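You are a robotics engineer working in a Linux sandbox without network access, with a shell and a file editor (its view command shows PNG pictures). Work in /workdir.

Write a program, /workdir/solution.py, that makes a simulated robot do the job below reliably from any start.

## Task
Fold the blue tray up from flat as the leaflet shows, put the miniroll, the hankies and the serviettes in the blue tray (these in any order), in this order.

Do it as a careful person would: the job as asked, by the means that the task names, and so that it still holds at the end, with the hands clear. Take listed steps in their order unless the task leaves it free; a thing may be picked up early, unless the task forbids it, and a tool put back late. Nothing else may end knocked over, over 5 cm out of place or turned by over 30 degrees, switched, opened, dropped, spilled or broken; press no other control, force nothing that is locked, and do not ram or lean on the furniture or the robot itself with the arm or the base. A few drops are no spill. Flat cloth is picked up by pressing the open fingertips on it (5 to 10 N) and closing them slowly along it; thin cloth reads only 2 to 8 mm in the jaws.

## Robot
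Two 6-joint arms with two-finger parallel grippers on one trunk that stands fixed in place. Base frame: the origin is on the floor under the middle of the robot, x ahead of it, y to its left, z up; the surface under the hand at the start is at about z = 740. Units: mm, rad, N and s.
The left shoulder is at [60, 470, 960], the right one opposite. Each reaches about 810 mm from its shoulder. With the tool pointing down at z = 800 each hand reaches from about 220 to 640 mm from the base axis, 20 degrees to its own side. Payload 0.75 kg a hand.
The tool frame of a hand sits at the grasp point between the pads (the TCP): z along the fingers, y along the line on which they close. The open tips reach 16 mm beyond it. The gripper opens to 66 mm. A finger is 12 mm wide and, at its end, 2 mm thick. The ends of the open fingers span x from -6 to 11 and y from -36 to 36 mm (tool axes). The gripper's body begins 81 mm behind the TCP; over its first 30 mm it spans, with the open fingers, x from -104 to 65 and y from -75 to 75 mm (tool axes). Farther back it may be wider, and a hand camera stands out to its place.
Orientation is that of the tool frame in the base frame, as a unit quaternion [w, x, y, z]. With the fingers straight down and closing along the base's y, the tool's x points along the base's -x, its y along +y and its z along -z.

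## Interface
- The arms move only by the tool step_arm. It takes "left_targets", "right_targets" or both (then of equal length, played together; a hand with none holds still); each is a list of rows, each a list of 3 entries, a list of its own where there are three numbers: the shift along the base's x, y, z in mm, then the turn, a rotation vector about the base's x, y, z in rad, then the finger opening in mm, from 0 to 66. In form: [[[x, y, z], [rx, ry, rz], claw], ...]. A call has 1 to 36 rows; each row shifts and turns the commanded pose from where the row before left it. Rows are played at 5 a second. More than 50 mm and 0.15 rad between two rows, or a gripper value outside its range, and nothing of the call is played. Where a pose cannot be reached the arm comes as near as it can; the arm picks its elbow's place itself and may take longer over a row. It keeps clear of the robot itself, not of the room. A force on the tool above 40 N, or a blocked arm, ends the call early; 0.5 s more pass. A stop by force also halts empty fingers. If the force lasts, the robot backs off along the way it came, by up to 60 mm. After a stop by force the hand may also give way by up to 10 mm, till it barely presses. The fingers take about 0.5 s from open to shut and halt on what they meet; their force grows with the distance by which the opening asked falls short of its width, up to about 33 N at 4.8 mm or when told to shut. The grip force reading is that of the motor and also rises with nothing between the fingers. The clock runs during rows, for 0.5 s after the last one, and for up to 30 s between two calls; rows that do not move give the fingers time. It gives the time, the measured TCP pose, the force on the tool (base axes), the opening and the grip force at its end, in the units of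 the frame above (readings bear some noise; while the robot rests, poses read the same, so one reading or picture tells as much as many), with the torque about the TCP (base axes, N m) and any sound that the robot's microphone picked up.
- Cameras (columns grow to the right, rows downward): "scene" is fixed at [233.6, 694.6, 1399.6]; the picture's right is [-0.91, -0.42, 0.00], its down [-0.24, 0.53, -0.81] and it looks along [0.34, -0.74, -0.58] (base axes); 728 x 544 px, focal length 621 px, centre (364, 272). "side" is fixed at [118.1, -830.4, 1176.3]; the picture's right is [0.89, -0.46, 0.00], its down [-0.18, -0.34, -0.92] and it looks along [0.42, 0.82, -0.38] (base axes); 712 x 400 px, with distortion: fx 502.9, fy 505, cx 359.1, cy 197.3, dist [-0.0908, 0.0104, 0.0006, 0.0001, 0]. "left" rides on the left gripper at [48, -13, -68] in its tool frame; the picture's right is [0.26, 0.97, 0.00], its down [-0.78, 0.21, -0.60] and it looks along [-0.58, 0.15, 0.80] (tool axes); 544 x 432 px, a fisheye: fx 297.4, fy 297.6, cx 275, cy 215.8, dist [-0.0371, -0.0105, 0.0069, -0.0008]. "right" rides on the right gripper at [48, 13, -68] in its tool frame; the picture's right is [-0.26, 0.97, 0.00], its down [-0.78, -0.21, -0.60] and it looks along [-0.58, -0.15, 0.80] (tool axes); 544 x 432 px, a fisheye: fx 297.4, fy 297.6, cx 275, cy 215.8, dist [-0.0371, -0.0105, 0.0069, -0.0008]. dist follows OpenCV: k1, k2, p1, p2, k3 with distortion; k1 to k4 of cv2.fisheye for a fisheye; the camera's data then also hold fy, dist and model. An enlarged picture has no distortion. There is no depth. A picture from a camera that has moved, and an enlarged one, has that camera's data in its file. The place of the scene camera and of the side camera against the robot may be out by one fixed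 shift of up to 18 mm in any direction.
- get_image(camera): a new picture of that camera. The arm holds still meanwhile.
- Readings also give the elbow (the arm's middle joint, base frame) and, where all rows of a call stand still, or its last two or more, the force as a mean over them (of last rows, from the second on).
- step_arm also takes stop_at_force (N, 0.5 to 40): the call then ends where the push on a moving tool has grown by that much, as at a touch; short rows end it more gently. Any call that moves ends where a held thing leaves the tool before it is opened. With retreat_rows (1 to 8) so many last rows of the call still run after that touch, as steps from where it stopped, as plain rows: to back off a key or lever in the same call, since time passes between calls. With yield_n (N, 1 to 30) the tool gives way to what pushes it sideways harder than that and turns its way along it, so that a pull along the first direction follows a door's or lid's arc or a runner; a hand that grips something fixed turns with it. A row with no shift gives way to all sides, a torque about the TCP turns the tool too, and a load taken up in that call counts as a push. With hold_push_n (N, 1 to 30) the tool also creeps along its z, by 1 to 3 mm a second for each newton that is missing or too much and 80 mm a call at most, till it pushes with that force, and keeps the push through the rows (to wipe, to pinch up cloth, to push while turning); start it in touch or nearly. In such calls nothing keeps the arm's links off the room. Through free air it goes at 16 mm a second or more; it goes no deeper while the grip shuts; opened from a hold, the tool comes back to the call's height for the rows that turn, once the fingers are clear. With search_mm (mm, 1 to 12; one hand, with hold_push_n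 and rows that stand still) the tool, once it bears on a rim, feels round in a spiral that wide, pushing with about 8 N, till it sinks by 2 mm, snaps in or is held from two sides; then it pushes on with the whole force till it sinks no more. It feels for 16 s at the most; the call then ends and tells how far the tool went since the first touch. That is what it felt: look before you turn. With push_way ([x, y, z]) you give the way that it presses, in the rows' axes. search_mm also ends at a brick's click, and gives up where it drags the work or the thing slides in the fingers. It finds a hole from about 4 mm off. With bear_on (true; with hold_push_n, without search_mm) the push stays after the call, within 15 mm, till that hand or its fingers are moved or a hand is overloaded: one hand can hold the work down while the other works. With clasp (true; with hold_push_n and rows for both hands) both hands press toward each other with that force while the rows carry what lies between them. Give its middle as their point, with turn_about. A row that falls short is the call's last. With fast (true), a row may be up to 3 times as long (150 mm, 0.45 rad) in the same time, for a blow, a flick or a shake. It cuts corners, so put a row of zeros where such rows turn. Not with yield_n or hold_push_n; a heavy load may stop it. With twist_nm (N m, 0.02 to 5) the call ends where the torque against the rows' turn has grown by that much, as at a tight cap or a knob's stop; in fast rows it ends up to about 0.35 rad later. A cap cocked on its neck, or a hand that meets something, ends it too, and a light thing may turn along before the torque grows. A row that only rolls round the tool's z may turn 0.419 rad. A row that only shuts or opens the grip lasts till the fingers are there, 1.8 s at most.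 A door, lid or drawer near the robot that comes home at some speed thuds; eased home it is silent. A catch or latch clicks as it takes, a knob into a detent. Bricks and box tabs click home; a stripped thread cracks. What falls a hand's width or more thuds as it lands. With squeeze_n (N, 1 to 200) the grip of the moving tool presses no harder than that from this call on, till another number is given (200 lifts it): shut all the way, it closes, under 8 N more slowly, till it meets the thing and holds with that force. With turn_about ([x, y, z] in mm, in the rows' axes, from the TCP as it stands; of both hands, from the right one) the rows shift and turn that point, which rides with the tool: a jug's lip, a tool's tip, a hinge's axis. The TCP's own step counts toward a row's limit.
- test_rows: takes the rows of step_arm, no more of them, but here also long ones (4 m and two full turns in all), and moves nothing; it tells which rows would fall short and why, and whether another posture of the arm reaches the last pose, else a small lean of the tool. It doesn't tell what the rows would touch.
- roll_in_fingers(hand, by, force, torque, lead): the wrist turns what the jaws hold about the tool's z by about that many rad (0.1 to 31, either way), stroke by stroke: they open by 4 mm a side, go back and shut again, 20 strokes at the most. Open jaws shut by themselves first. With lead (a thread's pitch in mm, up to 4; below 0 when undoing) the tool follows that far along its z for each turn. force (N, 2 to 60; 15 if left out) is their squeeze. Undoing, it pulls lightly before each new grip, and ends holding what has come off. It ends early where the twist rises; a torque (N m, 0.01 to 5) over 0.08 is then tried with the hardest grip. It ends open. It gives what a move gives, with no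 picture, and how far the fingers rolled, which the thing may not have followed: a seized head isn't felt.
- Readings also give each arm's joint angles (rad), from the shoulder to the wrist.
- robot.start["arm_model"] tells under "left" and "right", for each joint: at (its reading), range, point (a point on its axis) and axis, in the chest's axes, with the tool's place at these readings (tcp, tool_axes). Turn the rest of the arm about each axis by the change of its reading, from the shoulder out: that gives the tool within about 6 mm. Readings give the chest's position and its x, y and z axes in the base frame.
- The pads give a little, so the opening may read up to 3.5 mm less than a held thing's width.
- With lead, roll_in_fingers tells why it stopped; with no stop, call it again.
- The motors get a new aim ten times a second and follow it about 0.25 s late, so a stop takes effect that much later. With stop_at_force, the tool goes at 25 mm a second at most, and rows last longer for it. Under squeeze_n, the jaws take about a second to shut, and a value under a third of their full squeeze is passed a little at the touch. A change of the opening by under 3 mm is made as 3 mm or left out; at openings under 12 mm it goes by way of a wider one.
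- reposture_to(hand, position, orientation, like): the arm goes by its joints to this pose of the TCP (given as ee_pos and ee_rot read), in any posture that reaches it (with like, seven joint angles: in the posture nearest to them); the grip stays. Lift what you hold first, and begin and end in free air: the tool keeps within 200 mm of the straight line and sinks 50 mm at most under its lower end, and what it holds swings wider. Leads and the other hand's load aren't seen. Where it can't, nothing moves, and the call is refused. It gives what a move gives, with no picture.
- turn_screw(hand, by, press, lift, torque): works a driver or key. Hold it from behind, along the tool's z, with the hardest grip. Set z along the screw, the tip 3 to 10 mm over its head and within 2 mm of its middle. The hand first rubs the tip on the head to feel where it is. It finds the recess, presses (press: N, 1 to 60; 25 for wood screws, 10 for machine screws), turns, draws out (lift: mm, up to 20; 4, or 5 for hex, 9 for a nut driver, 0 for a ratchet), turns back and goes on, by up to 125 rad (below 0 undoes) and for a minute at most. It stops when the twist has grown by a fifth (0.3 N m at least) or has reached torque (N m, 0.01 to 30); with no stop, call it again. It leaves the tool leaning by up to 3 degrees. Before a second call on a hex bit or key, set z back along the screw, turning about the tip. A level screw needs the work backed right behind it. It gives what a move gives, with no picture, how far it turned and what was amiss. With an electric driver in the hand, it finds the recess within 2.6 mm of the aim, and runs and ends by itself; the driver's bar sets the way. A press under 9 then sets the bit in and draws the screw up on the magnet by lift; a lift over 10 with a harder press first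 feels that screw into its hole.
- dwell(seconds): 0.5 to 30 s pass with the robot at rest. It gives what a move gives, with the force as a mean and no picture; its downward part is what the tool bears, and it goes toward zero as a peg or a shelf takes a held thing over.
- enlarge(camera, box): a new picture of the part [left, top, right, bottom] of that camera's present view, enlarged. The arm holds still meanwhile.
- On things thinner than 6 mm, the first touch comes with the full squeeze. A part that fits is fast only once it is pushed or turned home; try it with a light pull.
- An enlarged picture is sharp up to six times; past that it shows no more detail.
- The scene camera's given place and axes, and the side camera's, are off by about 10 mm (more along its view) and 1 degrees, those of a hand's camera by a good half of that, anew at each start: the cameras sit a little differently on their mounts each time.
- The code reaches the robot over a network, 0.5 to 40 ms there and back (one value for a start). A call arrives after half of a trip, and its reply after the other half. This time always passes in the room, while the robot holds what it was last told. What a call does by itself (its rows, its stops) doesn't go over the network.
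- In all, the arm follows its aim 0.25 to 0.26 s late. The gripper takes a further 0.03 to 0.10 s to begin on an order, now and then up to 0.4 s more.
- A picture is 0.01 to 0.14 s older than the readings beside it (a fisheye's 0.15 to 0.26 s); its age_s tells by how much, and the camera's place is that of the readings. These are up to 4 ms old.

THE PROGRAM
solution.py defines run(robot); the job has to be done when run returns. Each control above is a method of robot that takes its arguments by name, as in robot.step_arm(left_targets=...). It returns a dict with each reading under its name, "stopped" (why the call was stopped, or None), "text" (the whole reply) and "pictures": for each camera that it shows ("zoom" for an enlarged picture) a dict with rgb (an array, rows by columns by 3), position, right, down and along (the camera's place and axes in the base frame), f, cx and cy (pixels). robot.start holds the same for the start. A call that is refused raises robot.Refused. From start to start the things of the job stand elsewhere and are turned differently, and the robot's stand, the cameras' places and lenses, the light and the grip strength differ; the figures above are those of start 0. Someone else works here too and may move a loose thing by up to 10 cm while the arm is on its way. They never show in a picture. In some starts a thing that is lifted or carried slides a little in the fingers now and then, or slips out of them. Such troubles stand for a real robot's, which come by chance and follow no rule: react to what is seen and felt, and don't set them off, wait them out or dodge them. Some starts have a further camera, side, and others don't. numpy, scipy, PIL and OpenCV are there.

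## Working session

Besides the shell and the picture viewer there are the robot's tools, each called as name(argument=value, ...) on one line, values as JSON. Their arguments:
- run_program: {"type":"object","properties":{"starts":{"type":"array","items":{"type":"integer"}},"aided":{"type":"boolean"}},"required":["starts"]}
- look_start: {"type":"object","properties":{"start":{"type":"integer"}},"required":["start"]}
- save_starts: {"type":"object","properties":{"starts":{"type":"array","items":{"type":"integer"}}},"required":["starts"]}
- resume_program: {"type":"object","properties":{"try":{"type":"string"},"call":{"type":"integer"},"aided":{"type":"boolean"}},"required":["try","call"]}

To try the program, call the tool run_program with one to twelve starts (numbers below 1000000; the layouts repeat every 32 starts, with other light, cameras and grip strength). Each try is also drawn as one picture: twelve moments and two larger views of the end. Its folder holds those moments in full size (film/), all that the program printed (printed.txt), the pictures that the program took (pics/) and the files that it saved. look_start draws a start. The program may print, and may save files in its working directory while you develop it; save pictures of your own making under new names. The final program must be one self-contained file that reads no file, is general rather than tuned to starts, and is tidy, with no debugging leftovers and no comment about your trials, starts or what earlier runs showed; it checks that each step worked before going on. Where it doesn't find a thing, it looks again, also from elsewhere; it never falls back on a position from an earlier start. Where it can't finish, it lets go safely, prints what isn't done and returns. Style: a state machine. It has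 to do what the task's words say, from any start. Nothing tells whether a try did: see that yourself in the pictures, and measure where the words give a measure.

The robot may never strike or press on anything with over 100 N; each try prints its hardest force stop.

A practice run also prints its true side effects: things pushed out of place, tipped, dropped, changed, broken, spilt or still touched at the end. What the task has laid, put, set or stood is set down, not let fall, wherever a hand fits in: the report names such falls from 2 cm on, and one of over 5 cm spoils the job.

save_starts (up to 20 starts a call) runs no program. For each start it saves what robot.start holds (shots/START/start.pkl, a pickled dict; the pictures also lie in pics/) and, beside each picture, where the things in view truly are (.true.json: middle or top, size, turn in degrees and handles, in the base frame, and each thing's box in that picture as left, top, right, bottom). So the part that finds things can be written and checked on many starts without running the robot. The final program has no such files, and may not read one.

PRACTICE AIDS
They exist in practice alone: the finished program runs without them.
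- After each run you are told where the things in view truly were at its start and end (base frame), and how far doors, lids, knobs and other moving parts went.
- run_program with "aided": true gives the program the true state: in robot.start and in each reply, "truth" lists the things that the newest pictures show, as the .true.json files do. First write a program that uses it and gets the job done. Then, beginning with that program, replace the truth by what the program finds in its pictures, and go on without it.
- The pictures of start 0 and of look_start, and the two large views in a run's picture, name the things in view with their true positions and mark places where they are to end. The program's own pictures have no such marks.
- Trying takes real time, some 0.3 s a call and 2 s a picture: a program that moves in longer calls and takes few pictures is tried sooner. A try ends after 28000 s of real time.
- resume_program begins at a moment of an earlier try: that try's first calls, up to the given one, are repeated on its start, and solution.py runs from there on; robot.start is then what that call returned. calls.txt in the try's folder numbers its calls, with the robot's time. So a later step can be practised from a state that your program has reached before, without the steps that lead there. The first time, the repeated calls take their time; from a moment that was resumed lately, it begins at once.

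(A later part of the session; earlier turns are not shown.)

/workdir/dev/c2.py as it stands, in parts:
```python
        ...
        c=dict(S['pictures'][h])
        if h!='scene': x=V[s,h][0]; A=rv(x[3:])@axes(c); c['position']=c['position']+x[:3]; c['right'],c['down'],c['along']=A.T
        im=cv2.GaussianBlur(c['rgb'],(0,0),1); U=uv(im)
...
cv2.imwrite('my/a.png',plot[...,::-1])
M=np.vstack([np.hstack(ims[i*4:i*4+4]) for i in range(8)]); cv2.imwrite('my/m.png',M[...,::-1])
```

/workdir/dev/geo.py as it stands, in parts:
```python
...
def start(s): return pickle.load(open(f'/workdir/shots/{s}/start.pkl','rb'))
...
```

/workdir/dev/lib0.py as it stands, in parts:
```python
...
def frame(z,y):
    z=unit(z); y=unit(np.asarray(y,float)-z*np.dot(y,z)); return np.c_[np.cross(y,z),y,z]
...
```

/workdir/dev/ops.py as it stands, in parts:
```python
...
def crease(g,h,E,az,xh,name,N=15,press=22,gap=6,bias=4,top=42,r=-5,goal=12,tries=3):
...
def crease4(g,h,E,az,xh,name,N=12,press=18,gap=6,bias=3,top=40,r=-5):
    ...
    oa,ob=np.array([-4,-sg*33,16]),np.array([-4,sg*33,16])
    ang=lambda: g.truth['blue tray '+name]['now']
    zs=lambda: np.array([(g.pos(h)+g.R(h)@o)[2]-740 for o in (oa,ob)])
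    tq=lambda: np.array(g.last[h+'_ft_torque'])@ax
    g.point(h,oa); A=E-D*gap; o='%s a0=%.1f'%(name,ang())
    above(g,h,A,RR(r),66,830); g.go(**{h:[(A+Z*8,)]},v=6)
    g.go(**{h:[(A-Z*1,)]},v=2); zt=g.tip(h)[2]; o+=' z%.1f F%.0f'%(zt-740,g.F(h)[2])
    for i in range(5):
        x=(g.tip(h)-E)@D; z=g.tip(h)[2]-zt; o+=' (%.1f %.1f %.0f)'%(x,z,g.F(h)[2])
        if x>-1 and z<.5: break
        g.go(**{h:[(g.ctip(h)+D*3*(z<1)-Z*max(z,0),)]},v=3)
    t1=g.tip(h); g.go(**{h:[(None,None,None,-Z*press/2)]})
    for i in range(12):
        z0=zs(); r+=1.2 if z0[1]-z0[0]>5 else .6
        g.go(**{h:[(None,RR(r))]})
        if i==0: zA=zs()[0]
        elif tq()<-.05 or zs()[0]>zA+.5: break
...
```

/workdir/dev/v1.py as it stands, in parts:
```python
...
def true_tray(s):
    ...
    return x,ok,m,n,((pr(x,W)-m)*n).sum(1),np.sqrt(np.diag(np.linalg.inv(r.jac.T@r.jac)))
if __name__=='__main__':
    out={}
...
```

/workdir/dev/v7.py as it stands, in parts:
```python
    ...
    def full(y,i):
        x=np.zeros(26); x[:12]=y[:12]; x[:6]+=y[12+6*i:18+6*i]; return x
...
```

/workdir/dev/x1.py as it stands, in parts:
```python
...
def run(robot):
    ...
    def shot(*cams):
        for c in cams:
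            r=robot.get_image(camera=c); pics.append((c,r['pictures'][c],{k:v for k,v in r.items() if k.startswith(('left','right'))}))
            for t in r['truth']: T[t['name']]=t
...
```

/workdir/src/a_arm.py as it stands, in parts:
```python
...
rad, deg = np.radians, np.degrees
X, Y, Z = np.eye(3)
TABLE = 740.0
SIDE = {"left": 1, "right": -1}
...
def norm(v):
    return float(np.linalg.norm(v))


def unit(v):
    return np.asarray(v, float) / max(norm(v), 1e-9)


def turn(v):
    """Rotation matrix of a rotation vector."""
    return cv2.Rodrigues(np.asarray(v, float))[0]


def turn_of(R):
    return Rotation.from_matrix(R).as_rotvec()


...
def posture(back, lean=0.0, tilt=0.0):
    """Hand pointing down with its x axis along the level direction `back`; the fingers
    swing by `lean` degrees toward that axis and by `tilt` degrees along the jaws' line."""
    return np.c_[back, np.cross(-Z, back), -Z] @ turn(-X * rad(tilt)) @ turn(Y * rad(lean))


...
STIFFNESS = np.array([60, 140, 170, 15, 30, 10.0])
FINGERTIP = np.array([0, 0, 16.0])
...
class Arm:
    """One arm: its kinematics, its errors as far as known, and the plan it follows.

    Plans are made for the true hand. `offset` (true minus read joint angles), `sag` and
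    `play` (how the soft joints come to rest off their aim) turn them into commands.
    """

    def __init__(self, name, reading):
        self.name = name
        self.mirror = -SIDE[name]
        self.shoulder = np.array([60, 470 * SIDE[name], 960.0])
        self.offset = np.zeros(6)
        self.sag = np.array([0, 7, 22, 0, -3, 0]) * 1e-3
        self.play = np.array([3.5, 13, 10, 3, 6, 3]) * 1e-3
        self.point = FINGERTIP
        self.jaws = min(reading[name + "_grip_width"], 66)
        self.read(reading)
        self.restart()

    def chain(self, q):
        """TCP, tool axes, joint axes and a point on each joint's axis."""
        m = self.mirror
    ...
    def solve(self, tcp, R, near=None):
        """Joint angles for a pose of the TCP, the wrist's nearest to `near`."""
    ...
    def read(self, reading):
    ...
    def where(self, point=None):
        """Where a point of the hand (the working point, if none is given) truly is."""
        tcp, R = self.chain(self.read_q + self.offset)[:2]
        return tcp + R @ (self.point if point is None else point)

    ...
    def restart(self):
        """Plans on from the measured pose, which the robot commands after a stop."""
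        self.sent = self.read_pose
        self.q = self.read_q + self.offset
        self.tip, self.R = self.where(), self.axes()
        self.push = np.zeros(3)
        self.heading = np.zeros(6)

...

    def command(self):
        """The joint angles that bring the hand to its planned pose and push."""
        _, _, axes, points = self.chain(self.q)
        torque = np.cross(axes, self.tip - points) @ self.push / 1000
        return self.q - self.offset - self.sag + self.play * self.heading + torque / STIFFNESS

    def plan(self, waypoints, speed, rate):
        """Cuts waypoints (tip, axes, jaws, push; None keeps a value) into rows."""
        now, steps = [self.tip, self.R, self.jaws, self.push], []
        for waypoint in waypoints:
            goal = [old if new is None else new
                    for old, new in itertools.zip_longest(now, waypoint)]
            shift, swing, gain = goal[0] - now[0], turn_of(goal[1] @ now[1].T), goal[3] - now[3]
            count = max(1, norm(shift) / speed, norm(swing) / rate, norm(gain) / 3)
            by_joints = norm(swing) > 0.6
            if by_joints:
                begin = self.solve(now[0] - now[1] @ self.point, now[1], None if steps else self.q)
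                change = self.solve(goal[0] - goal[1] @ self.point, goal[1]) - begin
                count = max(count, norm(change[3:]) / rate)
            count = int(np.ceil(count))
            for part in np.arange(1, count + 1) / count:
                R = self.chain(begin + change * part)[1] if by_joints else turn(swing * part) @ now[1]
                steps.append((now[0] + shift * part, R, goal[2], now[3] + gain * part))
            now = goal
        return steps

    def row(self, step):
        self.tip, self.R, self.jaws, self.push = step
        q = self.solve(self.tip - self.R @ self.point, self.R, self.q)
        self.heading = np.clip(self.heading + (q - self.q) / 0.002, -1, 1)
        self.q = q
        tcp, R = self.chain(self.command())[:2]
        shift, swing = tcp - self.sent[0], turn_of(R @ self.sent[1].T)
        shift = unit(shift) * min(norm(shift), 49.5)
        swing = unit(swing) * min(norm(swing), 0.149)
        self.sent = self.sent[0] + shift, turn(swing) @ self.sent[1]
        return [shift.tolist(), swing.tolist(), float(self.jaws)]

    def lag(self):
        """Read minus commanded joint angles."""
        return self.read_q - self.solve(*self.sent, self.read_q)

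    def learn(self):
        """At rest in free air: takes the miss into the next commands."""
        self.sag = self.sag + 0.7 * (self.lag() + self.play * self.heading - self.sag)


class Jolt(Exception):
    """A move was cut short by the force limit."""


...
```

```bash
cd /workdir; cat > dev/j2.py <<'E'
import pickle,sys
sys.path.insert(0,'dev'); from geo import start
exec(open('src/a_arm.py').read())
from scipy.optimize import least_squares
np.set_printoptions(precision=1,suppress=True,linewidth=220,floatmode='fixed',sign=' ')
def grav(a,q,com):
    tcp,R,ax,pt=a.chain(q); el,wr=pt[2],pt[3]
    M=[((a.shoulder+el)/2,1.5,2),((el+wr)/2,1.2,3),(wr,.6,3),(tcp+R@com,1.0,6)]
    return sum(np.r_[np.ones(n),np.zeros(6-n)]*(np.cross(ax,c-pt)@(-Z*m*9.81))/1000 for c,m,n in M)
for s in (6,13,22,30,11):
    log,pics,T=pickle.load(open(f'runs/047_start{s}/cal.pkl','rb'))
    for h in SIDE:
        a=Arm(h,start(s)); L=[l for l in log if l[0]==h and l[1]!='t1']; D=[]
        for l in L:
            qs=l[2]-a.sag+.002*l[3]; D.append((qs+l[4],a.chain(qs)[:2],l[3],grav(a,qs,np.array([-15,0,-115]))))
        def res(x):
            o=[]
            for qr,(p,R),hd,g in D:
                e=qr-a.solve(p+x[:3],R@turn(x[3:6]/1000),qr)
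                o.append(e*1000-(x[6]*g/STIFFNESS*1000-hd*x[7:13]))
            return np.array(o)
        r=least_squares(lambda x:res(x).ravel(),np.zeros(13),loss='soft_l1',f_scale=4); x=r.x
        print(s,h[0],'dp',x[:3],'T',x[3:6],'vert',turn_of(a.read_pose[1].T@posture(-X))*1000,'g%.2f'%x[6],'play',x[7:],'rms',np.sqrt((res(x)**2).mean(0)))
print(np.array([d[3] for d in D]))
E
python3 dev/j2.py
```

```text
6 l dp [ 0.4 -0.8 10.0] T [ 19.0 -13.6   1.6] vert [14.0 -8.0 -4.0] g0.22 play [  0.6  12.0   6.6   1.8   2.8   2.2] rms [ 2.7  5.0  5.7  2.3  3.0  2.8]
6 r dp [ 1.5  0.9  8.9] T [ -9.5 -20.1   1.9] vert [ -6.0 -16.0   4.0] g0.21 play [  1.6  11.2   8.5   1.5   2.5   1.4] rms [ 3.6  4.6  4.4  2.3  3.8  5.0]
13 l dp [ 0.7 -0.1  8.9] T [ 16.7 -15.6  -0.1] vert [12.0 -8.0 -4.0] g0.21 play [  1.3  12.7   4.9   1.2   3.0   2.3] rms [ 1.6  4.7  6.6  2.1  4.5  3.2]
13 r dp [ 0.7  0.6  6.0] T [-11.5 -12.2   2.0] vert [-8.0 -8.0  4.0] g0.20 play [  2.0  13.5   5.4   1.8   3.3   1.2] rms [ 1.7  3.6  4.1  2.8  4.0  3.1]
22 l dp [ 1.0  0.0  9.1] T [ 14.9 -14.4   0.0] vert [ 10.0 -12.0  -2.0] g0.22 play [  1.9  14.3   7.5   1.8   3.0   1.4] rms [ 2.3  4.1  4.0  3.1  4.1  3.5]
22 r dp [ 0.6  0.1  7.1] T [ -9.3 -16.7   1.8] vert [ -8.0 -10.0   4.0] g0.21 play [  2.8  12.3   6.2   0.5   3.4   3.9] rms [ 2.1  2.8  2.7  2.3  3.2  3.1]
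30 l dp [  0.2   0.6  10.9] T [ 18.8 -15.6  -1.3] vert [ 14.0 -10.0  -6.0] g0.20 play [  1.6  13.0   6.6   2.8   3.7   2.7] rms [ 1.2  4.2  3.3  3.3  2.6  3.8]
30 r dp [ 1.4  0.1  5.0] T [ -5.7 -15.7  -0.8] vert [ -4.0 -12.0  -2.0] g0.21 play [  2.0  10.1   5.1   2.5   4.6   0.6] rms [ 2.4  2.3  1.9  2.7  2.5  4.9]
11 l dp [-0.2 -1.4 10.3] T [19.6 -9.1 -1.1] vert [16.0 -8.0 -8.0] g0.20 play [  0.6  12.5   7.0   2.9   3.0   0.8] rms [ 2.2  4.8  4.4  3.0  3.2  3.2]
11 r dp [ 1.0  0.3  5.0] T [ -0.9 -17.6   0.5] vert [ -2.0 -14.0   2.0] g0.21 play [  2.4  10.5   7.0   2.4   2.7   1.6] rms [ 3.0  2.8  3.0  4.3  2.6  4.4]
[[ 0.0  5.2  6.6  0.1  0.1  0.0]
 [ 0.0  5.6  6.3  0.0 -0.0 -0.0]
 [ 0.0  5.2  6.6  0.1  0.2  0.0]
 [ 0.0  4.7  6.8  0.1  0.3  0.0]
 [ 0.0  5.2  6.6  0.1  0.1  0.0]
 [ 0.0  8.5  6.8  0.1  0.4  0.0]
 [ 0.0  8.0  6.2 -0.1  0.1 -0.0]
 [ 0.0  8.2  5.4  0.2  0.0 -0.1]
 [ 0.0  7.3  5.7 -0.1  0.4  0.1]
 [ 0.0  9.0  5.5  0.1 -0.1 -0.0]
 [ 0.0  8.6  5.7 -0.2 -0.1  0.0]
 [ 0.0  8.4  5.2 -0.3 -0.2 -0.0]
 [ 0.0  7.6  5.5  0.1  0.2  0.0]
 [ 0.0  7.6  4.8  0.1  0.0  0.0]
 [ 0.0  7.6  5.5  0.1  0.2  0.0]
 [ 0.0  7.5  6.1  0.1  0.4  0.1]
 [ 0.0  7.6  5.5  0.1  0.2  0.0]
 [ 0.0 10.3  4.1 -0.0  0.0  0.0]]
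```

```bash
cd /workdir
python3 - <<'E'
s=open('src/a_arm.py').read()
s=s.replace('''    Plans are made for the true hand. `offset` (true minus read joint angles), `sag` and
    `play` (how the soft joints come to rest off their aim) turn them into commands.
''','''    Plans are made for the true hand. `offset` (true minus read joint angles) and a model
    of how the soft joints come to rest off their aim turn them into commands.
''')
s=s.replace('''        self.sag = np.array([0, 7, 22, 0, -3, 0]) * 1e-3
        self.play = np.array([3.5, 13, 10, 3, 6, 3]) * 1e-3
''','''        self.bias = np.zeros(6)
''')
s=s.replace('''        self.read(reading)
        self.restart()

''','''        self.read(reading)
        self.restart()
        self.sent = self.chain(self.read_q - self.give())[:2]

''')
a=s.index('    def command(self):'); b=s.index('    def plan(self')
s=s[:a]+'''    def give(self):
        """How far the joints rest from their aim: by weight, friction and the planned push."""
        tcp, R, axes, points = self.chain(self.q)
        torque = lambda at, force: np.cross(axes, at - points) @ force / 1000
        weight = (torque(points[2], -2.8 * Z) * [1, 1, 0, 0, 0, 0] + torque(points[3], -2.5 * Z)
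                  + torque(tcp + R @ [-15, 0, -115], -2.1 * Z))
        play = np.array([1.7, 7.6 * abs(weight[1]), 6.5, 2, 3, 2]) * 1e-3
        return (weight - torque(self.tip, self.push)) / STIFFNESS - play * self.heading + self.bias

'''+s[b:]
s=s.replace('tcp, R = self.chain(self.command())[:2]','tcp, R = self.chain(q - self.offset - self.give())[:2]')
a=s.index('    def lag(self):'); b=s.index('class Jolt')
s=s[:a]+'''    def learn(self):
        """At rest in free air: takes a part of the miss into the next commands."""
        self.bias = np.clip(self.bias + 0.5 * (self.read_q + self.offset - self.q), -0.03, 0.03)


'''+s[b:]
open('src/a_arm.py','w').write(s)
E
cat > src/b_see.py <<'E'


# ---------------------------------------------------------------- pictures

class Camera:
    """A camera and how far it truly sits from its given place (shift, turn)."""

    def __init__(self, arm=None):
        self.arm = arm
        self.error = np.zeros(6)
        self.doubt = np.repeat([6, rad(0.5)] if arm else [15, rad(1.2)], 3)


class Picture:
    """A picture sorted into colours, with the geometry to project into it."""

    def __init__(self, data, camera):
        self.data, self.camera, self.arm = data, camera, camera.arm
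        u, _, v = np.linalg.svd(np.c_[data["right"], data["down"], data["along"]])
        self.given = np.array(data["position"], float), u @ v
        self.q = self.arm.read_q if self.arm else None
        self.slack = np.zeros(6)
        rgb = cv2.GaussianBlur(data["rgb"].astype(np.float32), (0, 0), 0.7)
        red, green, blue = np.moveaxis(np.log(rgb + 8), -1, 0)
        self.shape = red.shape
        self.bright = rgb.max(-1)
        self.cool, self.green = blue - red, green - (red + blue) / 2
        self.blueness = (rgb[..., 2] - rgb[..., 0]) / (rgb[..., 2] + rgb[..., 0] + 20)
        self.blue = (self.cool > 0.26) & (self.green > -0.08) & (self.green < 0.12 + 0.12 * self.cool)
        self.warm = (self.cool < -0.14) & (self.bright > 25)
        self.vote = cv2.resize(self.blue.astype(np.float32) - self.warm, None, fx=0.25, fy=0.25,
                               interpolation=cv2.INTER_AREA)
        self.place()

    def place(self):
        """Works out where the camera truly was, from the errors as now known."""
        position, axes = self.given
        self.mount = np.eye(3)
        if self.arm:
            read_tcp, read_R = self.arm.chain(self.q)[:2]
            tcp, self.mount, *self.joints = self.arm.chain(self.q + self.arm.offset + self.slack)
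            swing = self.mount @ read_R.T
            position, axes = tcp + swing @ (position - read_tcp), swing @ axes
        self.position = position + self.mount @ self.camera.error[:3]
        self.axes = turn(self.mount @ self.camera.error[3:]) @ axes

    def project(self, points):
        data = self.data
        x, y, z = np.moveaxis((points - self.position) @ self.axes, -1, 0)
        if data.get("model") == "fisheye":
            r = np.maximum(np.hypot(x, y), 1e-9)
            angle = np.minimum(np.arctan2(r, z), 1.5)
            scale = angle * np.polyval([*data["dist"][::-1], 1], angle ** 2) / r
        else:
            scale = 1 / np.maximum(z, 1)
        return np.stack([data["cx"] + data["f"] * x * scale,
                         data["cy"] + data.get("fy", data["f"]) * y * scale], -1)

    def mm_per_pixel(self, point):
        return norm(point - self.position) / self.data["f"]

    def at(self, layer, pixels, outside=0):
        """A layer's nearest values at some pixels."""
        u, v = np.moveaxis(np.rint(pixels).astype(int), -1, 0)
        inside = (u >= 0) & (v >= 0) & (u < self.shape[1]) & (v < self.shape[0])
        return np.where(inside, layer[v * inside, u * inside], outside)

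    def cover(self, polygons, scale=1.0):
        """Mask of what the polygons (in pixels) cover."""
        mask = np.zeros(self.shape if scale == 1 else self.vote.shape, np.uint8)
        for polygon in polygons:
            corners = np.clip((polygon + 0.5) * scale - 0.5, -9000, 9000) * 16
            cv2.fillPoly(mask, [corners.astype(np.int32)], 1, shift=4)
        return mask

    def blue_edges(self, pixels, normals, reach):
        """Along each normal: how far off blue ends on something warm, and whether it does."""
        steps = np.arange(-reach - 3, reach + 3.1, 0.5)
        u, v = np.moveaxis(pixels[:, None] + normals[:, None] * steps[:, None], -1, 0)
        line = ndimage.map_coordinates(self.blueness, [v, u], order=1, cval=0)
        blue = self.at(self.blue, np.stack([u, v], -1), False)
        steps, fall = steps[6:-6], np.maximum(line[:, 4:-8] - line[:, 8:-4], 0)
        score = fall * (blue[:, :-12] & (line[:, 12:] < -0.06)) * (1 - 0.4 * abs(steps) / reach)
        weight = (fall * (abs(steps - steps[score.argmax(1), None]) <= 1.5)) ** 2
        return weight @ steps / np.maximum(weight.sum(1), 1e-9), score.max(1) > 0.05


# ---------------------------------------------------------------- the tray

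CARD = 2.8
WALL_HINGE, WALL_EDGE, EAR_HINGE = 66.5, 130.5, 105.0
END_HINGE, TOP_HINGE, INNER_HINGE, INNER_EDGE = 108.4, 171.4, 178.1, 240.6


def blank_panels():
    """name: (parent, a point on the hinge, the way away from it, corners), parents first."""
    strip = lambda a, y0, b, y1: np.array([(-a, y0), (a, y0), (b, y1), (-b, y1)])
    panels = {"base": (None, None, None, strip(WALL_HINGE, -END_HINGE, WALL_HINGE, END_HINGE))}
    for sx in (-1, 1):
        corners = strip(104.5, sx * WALL_HINGE, 104.5, sx * WALL_EDGE)[:, ::-1]
        panels["wall", sx] = "base", sx * WALL_HINGE * X, sx * X, corners
        for sy in (-1, 1):
            corners = np.array([(68.5, 104.5), (128.3, 104.5), (126.4, 143), (112.7, 167.8), (71, 167.8)])
            panels["ear", sx, sy] = ("wall", sx), sy * EAR_HINGE * Y, sy * Y, corners * (sx, sy)
    for sy in (-1, 1):
        parent = "base"
        for name, a, y0, b, y1 in (("outer", 67, END_HINGE, 67, TOP_HINGE),
                                   ("top", 66, TOP_HINGE, 65, INNER_HINGE),
                                   ("inner", 63.7, INNER_HINGE, 62.2, INNER_EDGE)):
            panels[name, sy] = parent, sy * y0 * Y, sy * Y, strip(a, sy * y0, b, sy * y1)
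            parent = name, sy
    return panels


def panel_rims(spacing=11):
    """Points round all panels: place, way along the rim, panel number, whether at a corner."""
    rows = []
    for number, (*_, corners) in enumerate(PANELS.values()):
        for a, b in zip(corners, np.roll(corners, -1, 0)):
            count = int(np.ceil(norm(b - a) / spacing))
            rows += [(np.r_[a + (b - a) * i / count, 0], np.r_[unit(b - a), 0], number, i == 0)
                     for i in range(count)]
    return [np.array(column) for column in zip(*rows)]


PANELS = blank_panels()
HINGES = list(PANELS)[1:]
RIM, RIM_WAY, RIM_PANEL, RIM_CORNER = panel_rims()
PANEL_STARTS = np.flatnonzero(np.diff(RIM_PANEL)) + 1


def hangs_on(panel, hinge):
    return panel is not None and (panel == hinge or hangs_on(PANELS[panel][0], hinge))


CARRIED = np.array([[hangs_on(panel, hinge) for hinge in HINGES] for panel in PANELS])


class Tray:
    """The tray as x, y, yaw and the angles of its twelve creases."""

    def __init__(self, x=0.0, y=0.0, yaw=0.0):
        self.state = np.r_[x, y, yaw, np.zeros(len(HINGES))]

    def __getitem__(self, hinge):
        return float(deg(self.state[3 + HINGES.index(hinge)]))

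    def __setitem__(self, hinge, degrees):
        self.state[3 + HINGES.index(hinge)] = rad(degrees)

    def moved(self, pose):
        other = Tray()
        other.state = np.r_[pose, self.state[3:]]
        return other

    @property
    def axes(self):
        return turn(Z * self.state[2])

    def at(self, x, y, z):
        """A place in the tray's axes, z above the table, in the base frame."""
        return np.r_[self.state[:2], TABLE] + self.axes @ [x, y, z]

    def local(self, point):
        return (point - self.at(0, 0, 0)) @ self.axes

    def frames(self):
        """Turn and shift of each panel, and an axis and a point for each crease."""
        frames, creases = {"base": (self.axes, self.at(0, 0, CARD / 2))}, []
        for hinge, angle in zip(HINGES, self.state[3:]):
            parent, point, away, _ = PANELS[hinge]
            R, t = frames[parent]
            axis = np.array([away[1], -away[0], 0])
            folded = R @ turn(axis * angle)
            frames[hinge] = folded, t + (R - folded) @ point
            creases.append((R @ axis, t + R @ point))
        return [np.array(column) for column in (*zip(*frames.values()), *zip(*creases))]

    def rim(self, eye):
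        """The rim points on the faces that look toward `eye`, and the rim's ways."""
        R, t = self.frames()[:2]
        facing = np.sign(np.sum((eye - t) * R[:, :, 2], 1))[:, None]
        t = t + facing * R[:, :, 2] * CARD / 2
        R = R[RIM_PANEL]
        return np.einsum("nij,nj->ni", R, RIM) + t[RIM_PANEL], np.einsum("nij,nj->ni", R, RIM_WAY)

    def overlap(self, pictures):
        """Blue less table-coloured area (mm2) that the tray would cover in the pictures."""
        total = 0.0
        for picture in pictures:
            pixels = picture.project(self.rim(picture.position)[0])
            mask = picture.cover(np.split(pixels, PANEL_STARTS), 0.25)
            total += cv2.sumElems(mask * picture.vote)[0] * (4 * picture.mm_per_pixel(self.at(0, 0, 0))) ** 2
        return total

    def scan(self, pictures, spread, rounds=2):
        """Tries each number of the state within its spread and keeps the best overlap."""
        home = self.state.copy()
        for width in 0.6 ** np.arange(rounds):
            for index in np.flatnonzero(spread):
                values = self.state[index] + spread[index] * width * np.linspace(-1, 1, 13)
                values = values[abs(values - home[index]) <= spread[index] * 1.001]
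                scores = []
                for self.state[index] in values:
                    scores.append(self.overlap(pictures))
                self.state[index] = values[np.argmax(scores - 150 * abs(values - home[index]) / spread[index])]

    def silhouette(self, picture):
        """Rim points on the outline in a picture: numbers, pixels and outward normals."""
        points, ways = self.rim(picture.position)
        pixels = picture.project(points)
        mask = picture.cover(np.split(pixels, PANEL_STARTS))
        normals = (picture.project(points + ways) - pixels)[:, ::-1] * [1, -1]
        normals /= np.maximum(np.linalg.norm(normals, axis=1), 1e-9)[:, None]
        covered = lambda away: picture.at(mask, pixels + normals * away, 2)
        normals *= np.where(covered(2.5) == 1, -1, 1)[:, None]
        gap = 6 / picture.mm_per_pixel(self.at(0, 0, 0)) + 3
        chosen = np.flatnonzero((covered(-2.5) == 1) & (covered(2.5) == 0) & (covered(gap) == 0) & ~RIM_CORNER)
        return chosen, pixels[chosen], normals[chosen]

    def match(self, picture, reach):
        """Outline points paired with the edges seen within `reach` mm of them."""
        chosen, pixels, normals = self.silhouette(picture)
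        if len(chosen) == 0:
            return chosen, pixels, normals
        reach = np.clip(np.round(reach / picture.mm_per_pixel(self.at(0, 0, 0))), 3, 45)
        off, found = picture.blue_edges(pixels, normals, reach)
        return chosen[found], (pixels + normals * off[:, None])[found], normals[found]

    def agreement(self, pictures):
        """How many outline points the pictures bear out, and how many they speak against."""
        good = bad = 0
        for picture in pictures:
            _, pixels, normals = self.silhouette(picture)
            margin = normals * (4 / picture.mm_per_pixel(self.at(0, 0, 0)) + 1)
            look = lambda layer, side: picture.at(layer, pixels + side * margin, False)
            good += np.sum(look(picture.blue, -1) & look(picture.warm, 1))
            bad += np.sum(look(picture.warm, -1) | look(picture.blue, 1))
        return good, bad


# ---------------------------------------------------------------- fitting

JOINT_DOUBT = rad([2, 1, 1, 5, 1.5, 5])
JOINT_SLACK = rad([0.3, 0.15, 0.15, 0.5, 0.4, 0.5])


def levers(points, pulls, axes, pivots):
    """Effect of small turns about some axes on residuals that grow along `pulls`."""
    return np.einsum("nkj,kj->nk", np.cross(points[:, None] - pivots, pulls[:, None]), axes)


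class Fit:
    """Least squares on the tray's outline in some pictures.

    The tray's state and a little slack in the joints of each picture are always free;
    with `calibrating`, so are the errors of the arms and cameras. A `touch` is an arm,
    its read joint angles and the height at which its fingertips truly were.
    """

    def __init__(self, tray, expected, doubt, pictures, calibrating=False, touches=()):
        self.tray, self.pictures, self.touches = tray, pictures, touches
        self.blocks = [(tray.state, expected, doubt)]
        self.blocks += [(picture.slack, 0, JOINT_SLACK) for picture in pictures if picture.arm]
        self.arms = []
        if calibrating:
            cameras = list(dict.fromkeys(picture.camera for picture in pictures))
            self.arms = [camera.arm for camera in cameras if camera.arm]
            self.blocks += [(camera.error, 0, camera.doubt) for camera in cameras]
            self.blocks += [(arm.offset, 0, JOINT_DOUBT) for arm in self.arms]
        self.doubt = np.concatenate([doubt for _, _, doubt in self.blocks])
        self.spread = self.doubt

    def rows(self, *parts):
        """Jacobian rows from (block, columns) pairs; blocks that are not free drop out."""
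        given = {id(block): columns for block, columns in parts}
        count = len(parts[0][1])
        return np.hstack([given.get(id(block), np.zeros((count, len(block)))) for block, _, _ in self.blocks])

    def edge_terms(self, picture, chosen, edges, normals, tolerance):
        tray, scale = self.tray, picture.mm_per_pixel(self.tray.at(0, 0, 0))
        points = tray.rim(picture.position)[0][chosen]
        miss = lambda shift: np.sum((picture.project(points + shift) - edges) * normals, 1)
        error = miss(0)
        pulls = np.stack([miss(axis) - error for axis in np.eye(3)], 1)
        creases = levers(points, pulls, *tray.frames()[2:]) * CARRIED[RIM_PANEL[chosen]]
        parts = [(tray.state, np.c_[pulls[:, :2], levers(points, pulls, Z[None], tray.at(0, 0, 0)), creases]),
                 (picture.camera.error,
                  -np.c_[pulls @ picture.mount, levers(points, pulls, picture.mount.T, picture.position)])]
        if picture.arm:
            joints = -levers(points, pulls, *picture.joints)
            parts += [(picture.slack, joints), (picture.arm.offset, joints)]
        weight = 1 / np.hypot(0.6, 0.6 / scale) / np.hypot(1, error * scale / tolerance)
        return self.rows(*parts) * weight[:, None], error * weight

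    def fingertip_terms(self, arm, q, goal, doubt):
        tcp, R, axes, pivots = arm.chain(q + arm.offset)
        tip = tcp + R @ FINGERTIP
        return self.rows((arm.offset, np.cross(axes, tip - pivots).T)) / doubt[:, None], (tip - goal) / doubt

    def arm_terms(self):
        """The fingertips are near where they are read, and on what they touch."""
        for arm in self.arms:
            tip = np.array([400, SIDE[arm.name] * 120, TABLE])
            q = arm.solve(tip + FINGERTIP, posture(-X))
            yield self.fingertip_terms(arm, q, tip, np.array([5, 5, 3.0]))
        for arm, q, height in self.touches:
            yield self.fingertip_terms(arm, q, Z * height, np.array([1e9, 1e9, 0.5]))

    def run(self, reaches):
        """Pairs the outline with edges within ever shorter reaches (mm) and solves."""
        for reach in reaches:
            matches = [self.tray.match(picture, reach) for picture in self.pictures]
            for tolerance in (reach / 2, reach / 4):
                terms = [self.edge_terms(picture, *match, max(tolerance, 1))
                         for picture, match in zip(self.pictures, matches)]
                J, error = map(np.concatenate, zip(*terms, *self.arm_terms()))
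                J = J * self.doubt
                prior = np.concatenate([(block - mean) / doubt for block, mean, doubt in self.blocks])
                covariance = np.linalg.inv(J.T @ J + np.eye(len(prior)))
                step = -covariance @ (J.T @ error + prior) * self.doubt
                for block, _, _ in self.blocks:
                    block += step[:len(block)]
                    step = step[len(block):]
                for picture in self.pictures:
                    picture.place()
        self.spread = np.sqrt(np.diag(covariance)) * self.doubt
        return self


def find_blank(picture):
    """The flat blank's likeliest pose in one picture, and how well its outline shows there."""
    grid = itertools.product(range(250, 620, 70), range(-280, 290, 70), rad([-50, 0, 50]))
    trays = sorted((Tray(*pose) for pose in grid), key=lambda tray: -tray.overlap([picture]))[:4]
    for tray in trays:
        tray.scan([picture], np.r_[70, 70, rad(45), np.zeros(len(HINGES))], rounds=5)
    return max(trays, key=lambda tray: tray.overlap([picture]))
E
cat > dev/t1.py <<'E'
import pickle,sys,time
sys.path.insert(0,'dev'); from geo import start; from v1 import true_tray
exec(open('src/a_arm.py').read()+open('src/b_see.py').read())
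np.set_printoptions(precision=1,suppress=True,linewidth=220,floatmode='fixed',sign=' ')
def load(s):
    log,pics,T=pickle.load(open(f'runs/047_start{s}/cal.pkl','rb')); S=start(s)
    arms={h:Arm(h,S) for h in SIDE}; cams={h:Camera(arms[h]) for h in SIDE}; cams['scene']=Camera(); P=[]
    A=lambda c:(lambda u,_,v:u@v)(*np.linalg.svd(np.c_[c['right'],c['down'],c['along']]))
    for h,c,_ in pics:
        if h in arms:
            a=arms[h]; p0,R0=Arm(h,S).read_pose; m=R0.T@(S['pictures'][h]['position']-p0); M=R0.T@A(S['pictures'][h]); R=A(c)@M.T
            a.read_q=a.solve(c['position']-R@m,R)
        P.append(Picture(c,cams[h]))
    t=[l for l in log if l[0]=='touch'][1][2]
    return arms,cams,P,[(arms[h],t[h][0],TABLE+1.5+6*np.sin(rad(15))) for h in SIDE]
def draw(tray,P,cols=4,w=380,f='my/m.png'):
    ims=[]
    for p in P:
        im=p.data['rgb'].copy(); k,px,n=tray.silhouette(p); k2,_,_=tray.match(p,3)
        for i,u in zip(k,px): cv2.circle(im,tuple((u*16).astype(int)),32,(0,255,0) if i in k2 else (255,0,0),-1,cv2.LINE_AA,4)
        ims.append(cv2.resize(im,(w,int(w*.79)),interpolation=cv2.INTER_AREA))
    while len(ims)%cols: ims.append(ims[0]*0)
    cv2.imwrite(f,np.vstack([np.hstack(ims[i:i+cols]) for i in range(0,len(ims),cols)])[...,::-1])
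FLAT=np.r_[40,40,.2,np.full(12,1e-4)]
if __name__=='__main__':
  for s in (6,13,22,30,11):
    arms,cams,P,touch=load(s); t0=time.time(); c,y=true_tray(s); tr=np.r_[c[:2],y]
    sh=lambda t:(t.state[:3]-tr)*[1,1,57.3]
    for p in P[:3]: t=find_blank(p); print(s,'find',sh(t),int(t.overlap([p])),t.agreement([p]))
    tray=find_blank(P[0]); t1=time.time()
    Fit(tray,tray.state.copy(),FLAT,P[:7],True).run((40,30,20,12,6))
    F=Fit(tray,tray.state.copy(),FLAT,P,True).run((20,12,6,3,3))
    def rep(tag):
        print(tag,sh(tray),[tray.agreement([p]) for p in P][:0],tuple(map(int,tray.agreement(P))),'%.1f %.1f'%(t1-t0,time.time()-t1))
        for h in SIDE:
            a=arms[h]; q=[t for t in touch if t[0] is a][0]; p,R=a.chain(q[1]+a.offset)[:2]; print('   ',h[0],deg(a.offset),cams[h].error[:3],deg(cams[h].error[3:]),'touch',(p+16*R[:,2])[2]-q[2],'slack',deg(np.sqrt(np.mean([p.slack**2 for p in P if p.arm is a],0))))
    rep('all'); F=Fit(tray,tray.state.copy(),FLAT,P,True,touch).run((3,3)); rep('touch'); print('    sd',F.spread[-30:][[6,7,8,12,13,14]],cams['scene'].error[:3],deg(cams['scene'].error[3:]))
    if s==22: draw(tray,P)
E
python3 dev/t1.py
```

```text
6 find [ 19.8 -11.9   0.1] 38794 (np.int64(36), np.int64(0))
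6 find [-27.8 -72.4  -0.9] 46914 (np.int64(11), np.int64(17))
6 find [-8.6 -6.9 -2.6] 33864 (np.int64(28), np.int64(17))
all [ 4.3  1.2  0.4] [] (945, 1) 1.4 0.4
    l [-0.2  0.2 -0.7 -0.4  0.5  4.8] [ 2.0  1.4 -2.3] [-0.3 -0.1 -0.1] touch 1.1178413762925175 slack [ 0.0  0.0  0.0  0.1  0.1  0.1]
    r [ 0.5  0.2 -0.3 -1.0 -1.7 -0.8] [-4.9  0.8 -6.4] [-0.0 -0.1 -0.0] touch -0.20966035617061607 slack [ 0.1  0.0  0.0  0.1  0.1  0.1]
touch [ 4.4  1.0  0.4] [] (945, 1) 1.4 0.6
    l [-0.1  0.3 -0.8 -0.4  0.4  4.8] [ 2.2  1.4 -3.1] [-0.3 -0.1 -0.1] touch 0.071966129389466 slack [ 0.0  0.0  0.0  0.1  0.1  0.1]
    r [ 0.5  0.1 -0.2 -1.0 -1.7 -0.8] [-5.0  0.8 -6.3] [-0.0 -0.1 -0.0] touch -0.014137480091221732 slack [ 0.1  0.0  0.0  0.1  0.1  0.1]
    sd [ 0.9  1.0  0.9  1.0  1.0  0.9] [-12.1   4.4   8.0] [ 0.8  0.0 -0.6]
13 find [ 80.7  38.7  49.2] 42946 (np.int64(6), np.int64(53))
13 find [11.7 -6.4  4.7] 16735 (np.int64(28), np.int64(8))
13 find [-8.9  1.2  2.1] 38949 (np.int64(41), np.int64(37))
all [ 88.3  12.6  42.5] [] (147, 896) 1.4 0.4
    l [-1.2 -0.1  1.0  0.3 -3.3 -0.9] [-6.6 -0.1  7.7] [ 0.6 -0.4  0.0] touch -3.4633014095730914 slack [ 0.2  0.1  0.1  0.7  0.5  0.3]
    r [-2.0 -0.2 -0.7  1.7 -0.4  1.5] [ 10.0  -3.3 -15.5] [-0.3 -0.3  0.0] touch 4.9961861958769305 slack [ 0.2  0.0  0.0  0.2  0.2  0.3]
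touch [ 81.4  18.2  42.7] [] (147, 901) 1.4 0.6
    l [-2.0 -0.0  0.2  1.4 -1.1 -1.0] [-8.5  3.0  6.5] [ 0.9  0.1  0.0] touch -0.11986545618412947 slack [ 0.2  0.1  0.1  0.6  0.4  0.2]
    r [-1.6  0.3 -0.4  2.2 -0.9  1.2] [ 12.0  -4.3 -15.8] [-0.4 -0.6  0.1] touch 0.22233976751522277 slack [ 0.2  0.0  0.0  0.2  0.1  0.2]
    sd [ 1.5  2.0  1.2  1.8  2.2  2.4] [-1.8  0.3  7.4] [-1.0  0.1  0.6]
22 find [-16.0   7.1   0.4] 59798 (np.int64(80), np.int64(1))
22 find [ 23.0 -62.1  22.6] 50551 (np.int64(3), np.int64(50))
22 find [ 28.1  62.0 -12.7] 45112 (np.int64(2), np.int64(38))
all [-0.1 -0.9 -0.2] [] (1045, 51) 1.4 0.4
    l [-0.3  0.0 -0.3  0.5  0.6 -1.6] [10.6 -4.1 -8.0] [-0.2  0.0  0.0] touch 0.4657525781935874 slack [ 0.0  0.0  0.0  0.1  0.1  0.1]
    r [-0.2  0.0 -0.3 -0.2  1.3  1.0] [  2.6   2.6 -10.9] [-0.2  0.4 -0.0] touch -0.1507368482812126 slack [ 0.1  0.0  0.0  0.1  0.1  0.1]
touch [-0.1 -1.0 -0.2] [] (1045, 50) 1.4 0.6
    l [-0.3  0.1 -0.3  0.5  0.6 -1.6] [10.7 -4.1 -8.3] [-0.1  0.0  0.0] touch 0.03371513302340645 slack [ 0.0  0.0  0.0  0.1  0.1  0.1]
    r [-0.2  0.0 -0.3 -0.2  1.3  1.0] [  2.6   2.6 -10.8] [-0.2  0.4 -0.0] touch -0.011577455563156036 slack [ 0.1  0.0  0.0  0.1  0.1  0.1]
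    sd [ 0.9  1.0  0.9  0.9  1.0  0.8] [  7.9 -17.7   0.3] [ 0.4 -0.6  0.1]
30 find [13.4 -5.3  1.0] 87860 (np.int64(98), np.int64(0))
30 find [  4.5 -42.1   1.2] 43872 (np.int64(26), np.int64(2))
30 find [14.5 -2.2 -5.2] 75651 (np.int64(70), np.int64(0))
all [-1.6  2.8  0.4] [] (963, 0) 1.4 0.4
    l [ 1.2  0.6 -0.8 -3.9  1.3  0.9] [ 4.1  4.9 -5.8] [-0.1  0.1 -0.0] touch -0.5951023956433801 slack [ 0.0  0.0  0.0  0.1  0.1  0.1]
    r [ 0.6  0.3 -0.4 -0.3  0.0 -4.6] [-2.3 -0.1  1.2] [-0.0  0.0 -0.0] touch -1.492141355047579 slack [ 0.0  0.0  0.0  0.1  0.1  0.1]
touch [-2.2  2.5  0.4] [] (963, 0) 1.4 0.6
    l [ 1.3  0.5 -0.8 -3.9  1.4  1.0] [ 3.9  4.8 -5.4] [-0.1  0.1 -0.0] touch -0.046050695793041996 slack [ 0.0  0.0  0.0  0.1  0.1  0.1]
    r [ 0.6  0.0 -0.2 -0.2  0.1 -4.6] [-2.6  0.1  1.9] [ 0.0  0.1 -0.1] touch -0.143382817502129 slack [ 0.1  0.0  0.0  0.1  0.1  0.1]
    sd [ 0.8  1.1  0.9  0.8  0.9  1.0] [-6.8 -1.6  4.1] [ 0.8  0.2 -0.5]
11 find [-1.2 -6.4  0.8] 83757 (np.int64(99), np.int64(0))
11 find [ 36.8  19.7   8.3] 43859 (np.int64(13), np.int64(15))
11 find [-3.9 -4.5  0.8] 77256 (np.int64(72), np.int64(6))
all [ 5.8 -0.2 -0.0] [] (1116, 7) 1.5 0.5
    l [ 0.0 -0.1 -0.1  0.5 -1.7 -5.1] [-8.4  6.3  2.6] [ 0.1 -0.3  0.0] touch 0.9204641951472468 slack [ 0.0  0.0  0.0  0.1  0.1  0.1]
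    r [-0.2  0.1 -0.3  0.3 -1.0  0.6] [-2.3  1.0  7.0] [-0.1  0.4 -0.0] touch -0.3464634788007288 slack [ 0.1  0.0  0.0  0.0  0.1  0.1]
touch [ 5.8 -0.5 -0.1] [] (1116, 7) 1.5 0.7
    l [ 0.0  0.1 -0.2  0.5 -1.7 -5.2] [-8.2  6.3  1.9] [ 0.1 -0.3  0.0] touch 0.06401371830781954 slack [ 0.0  0.0  0.0  0.1  0.1  0.1]
    r [-0.2  0.0 -0.2  0.3 -1.0  0.6] [-2.4  1.0  7.2] [-0.1  0.4 -0.0] touch -0.03624397896624032 slack [ 0.1  0.0  0.0  0.0  0.1  0.1]
    sd [ 0.8  0.9  0.8  0.8  0.9  0.9] [  8.8 -10.9   6.1] [ 1.0 -0.5 -0.7]
```

```bash
cd /workdir; cat > dev/t2.py <<'E'
exec(open('dev/t1.py').read().split("if __name__")[0])
ims=[]
for s in (13,22):
    arms,cams,P,touch=load(s)
    for p in P[:4]:
        im=p.data['rgb'].copy(); im2=im//2; im2[p.blue]=(0,0,255); im2[p.warm]=(160,100,0)
        ims.append(np.vstack([cv2.resize(x,(380,290),interpolation=cv2.INTER_AREA) for x in (im,im2)]))
cv2.imwrite('my/a.png',np.vstack([np.hstack(ims[:4]),np.hstack(ims[4:])])[...,::-1])
E
python3 dev/t2.py
```

```text
(no output)
```

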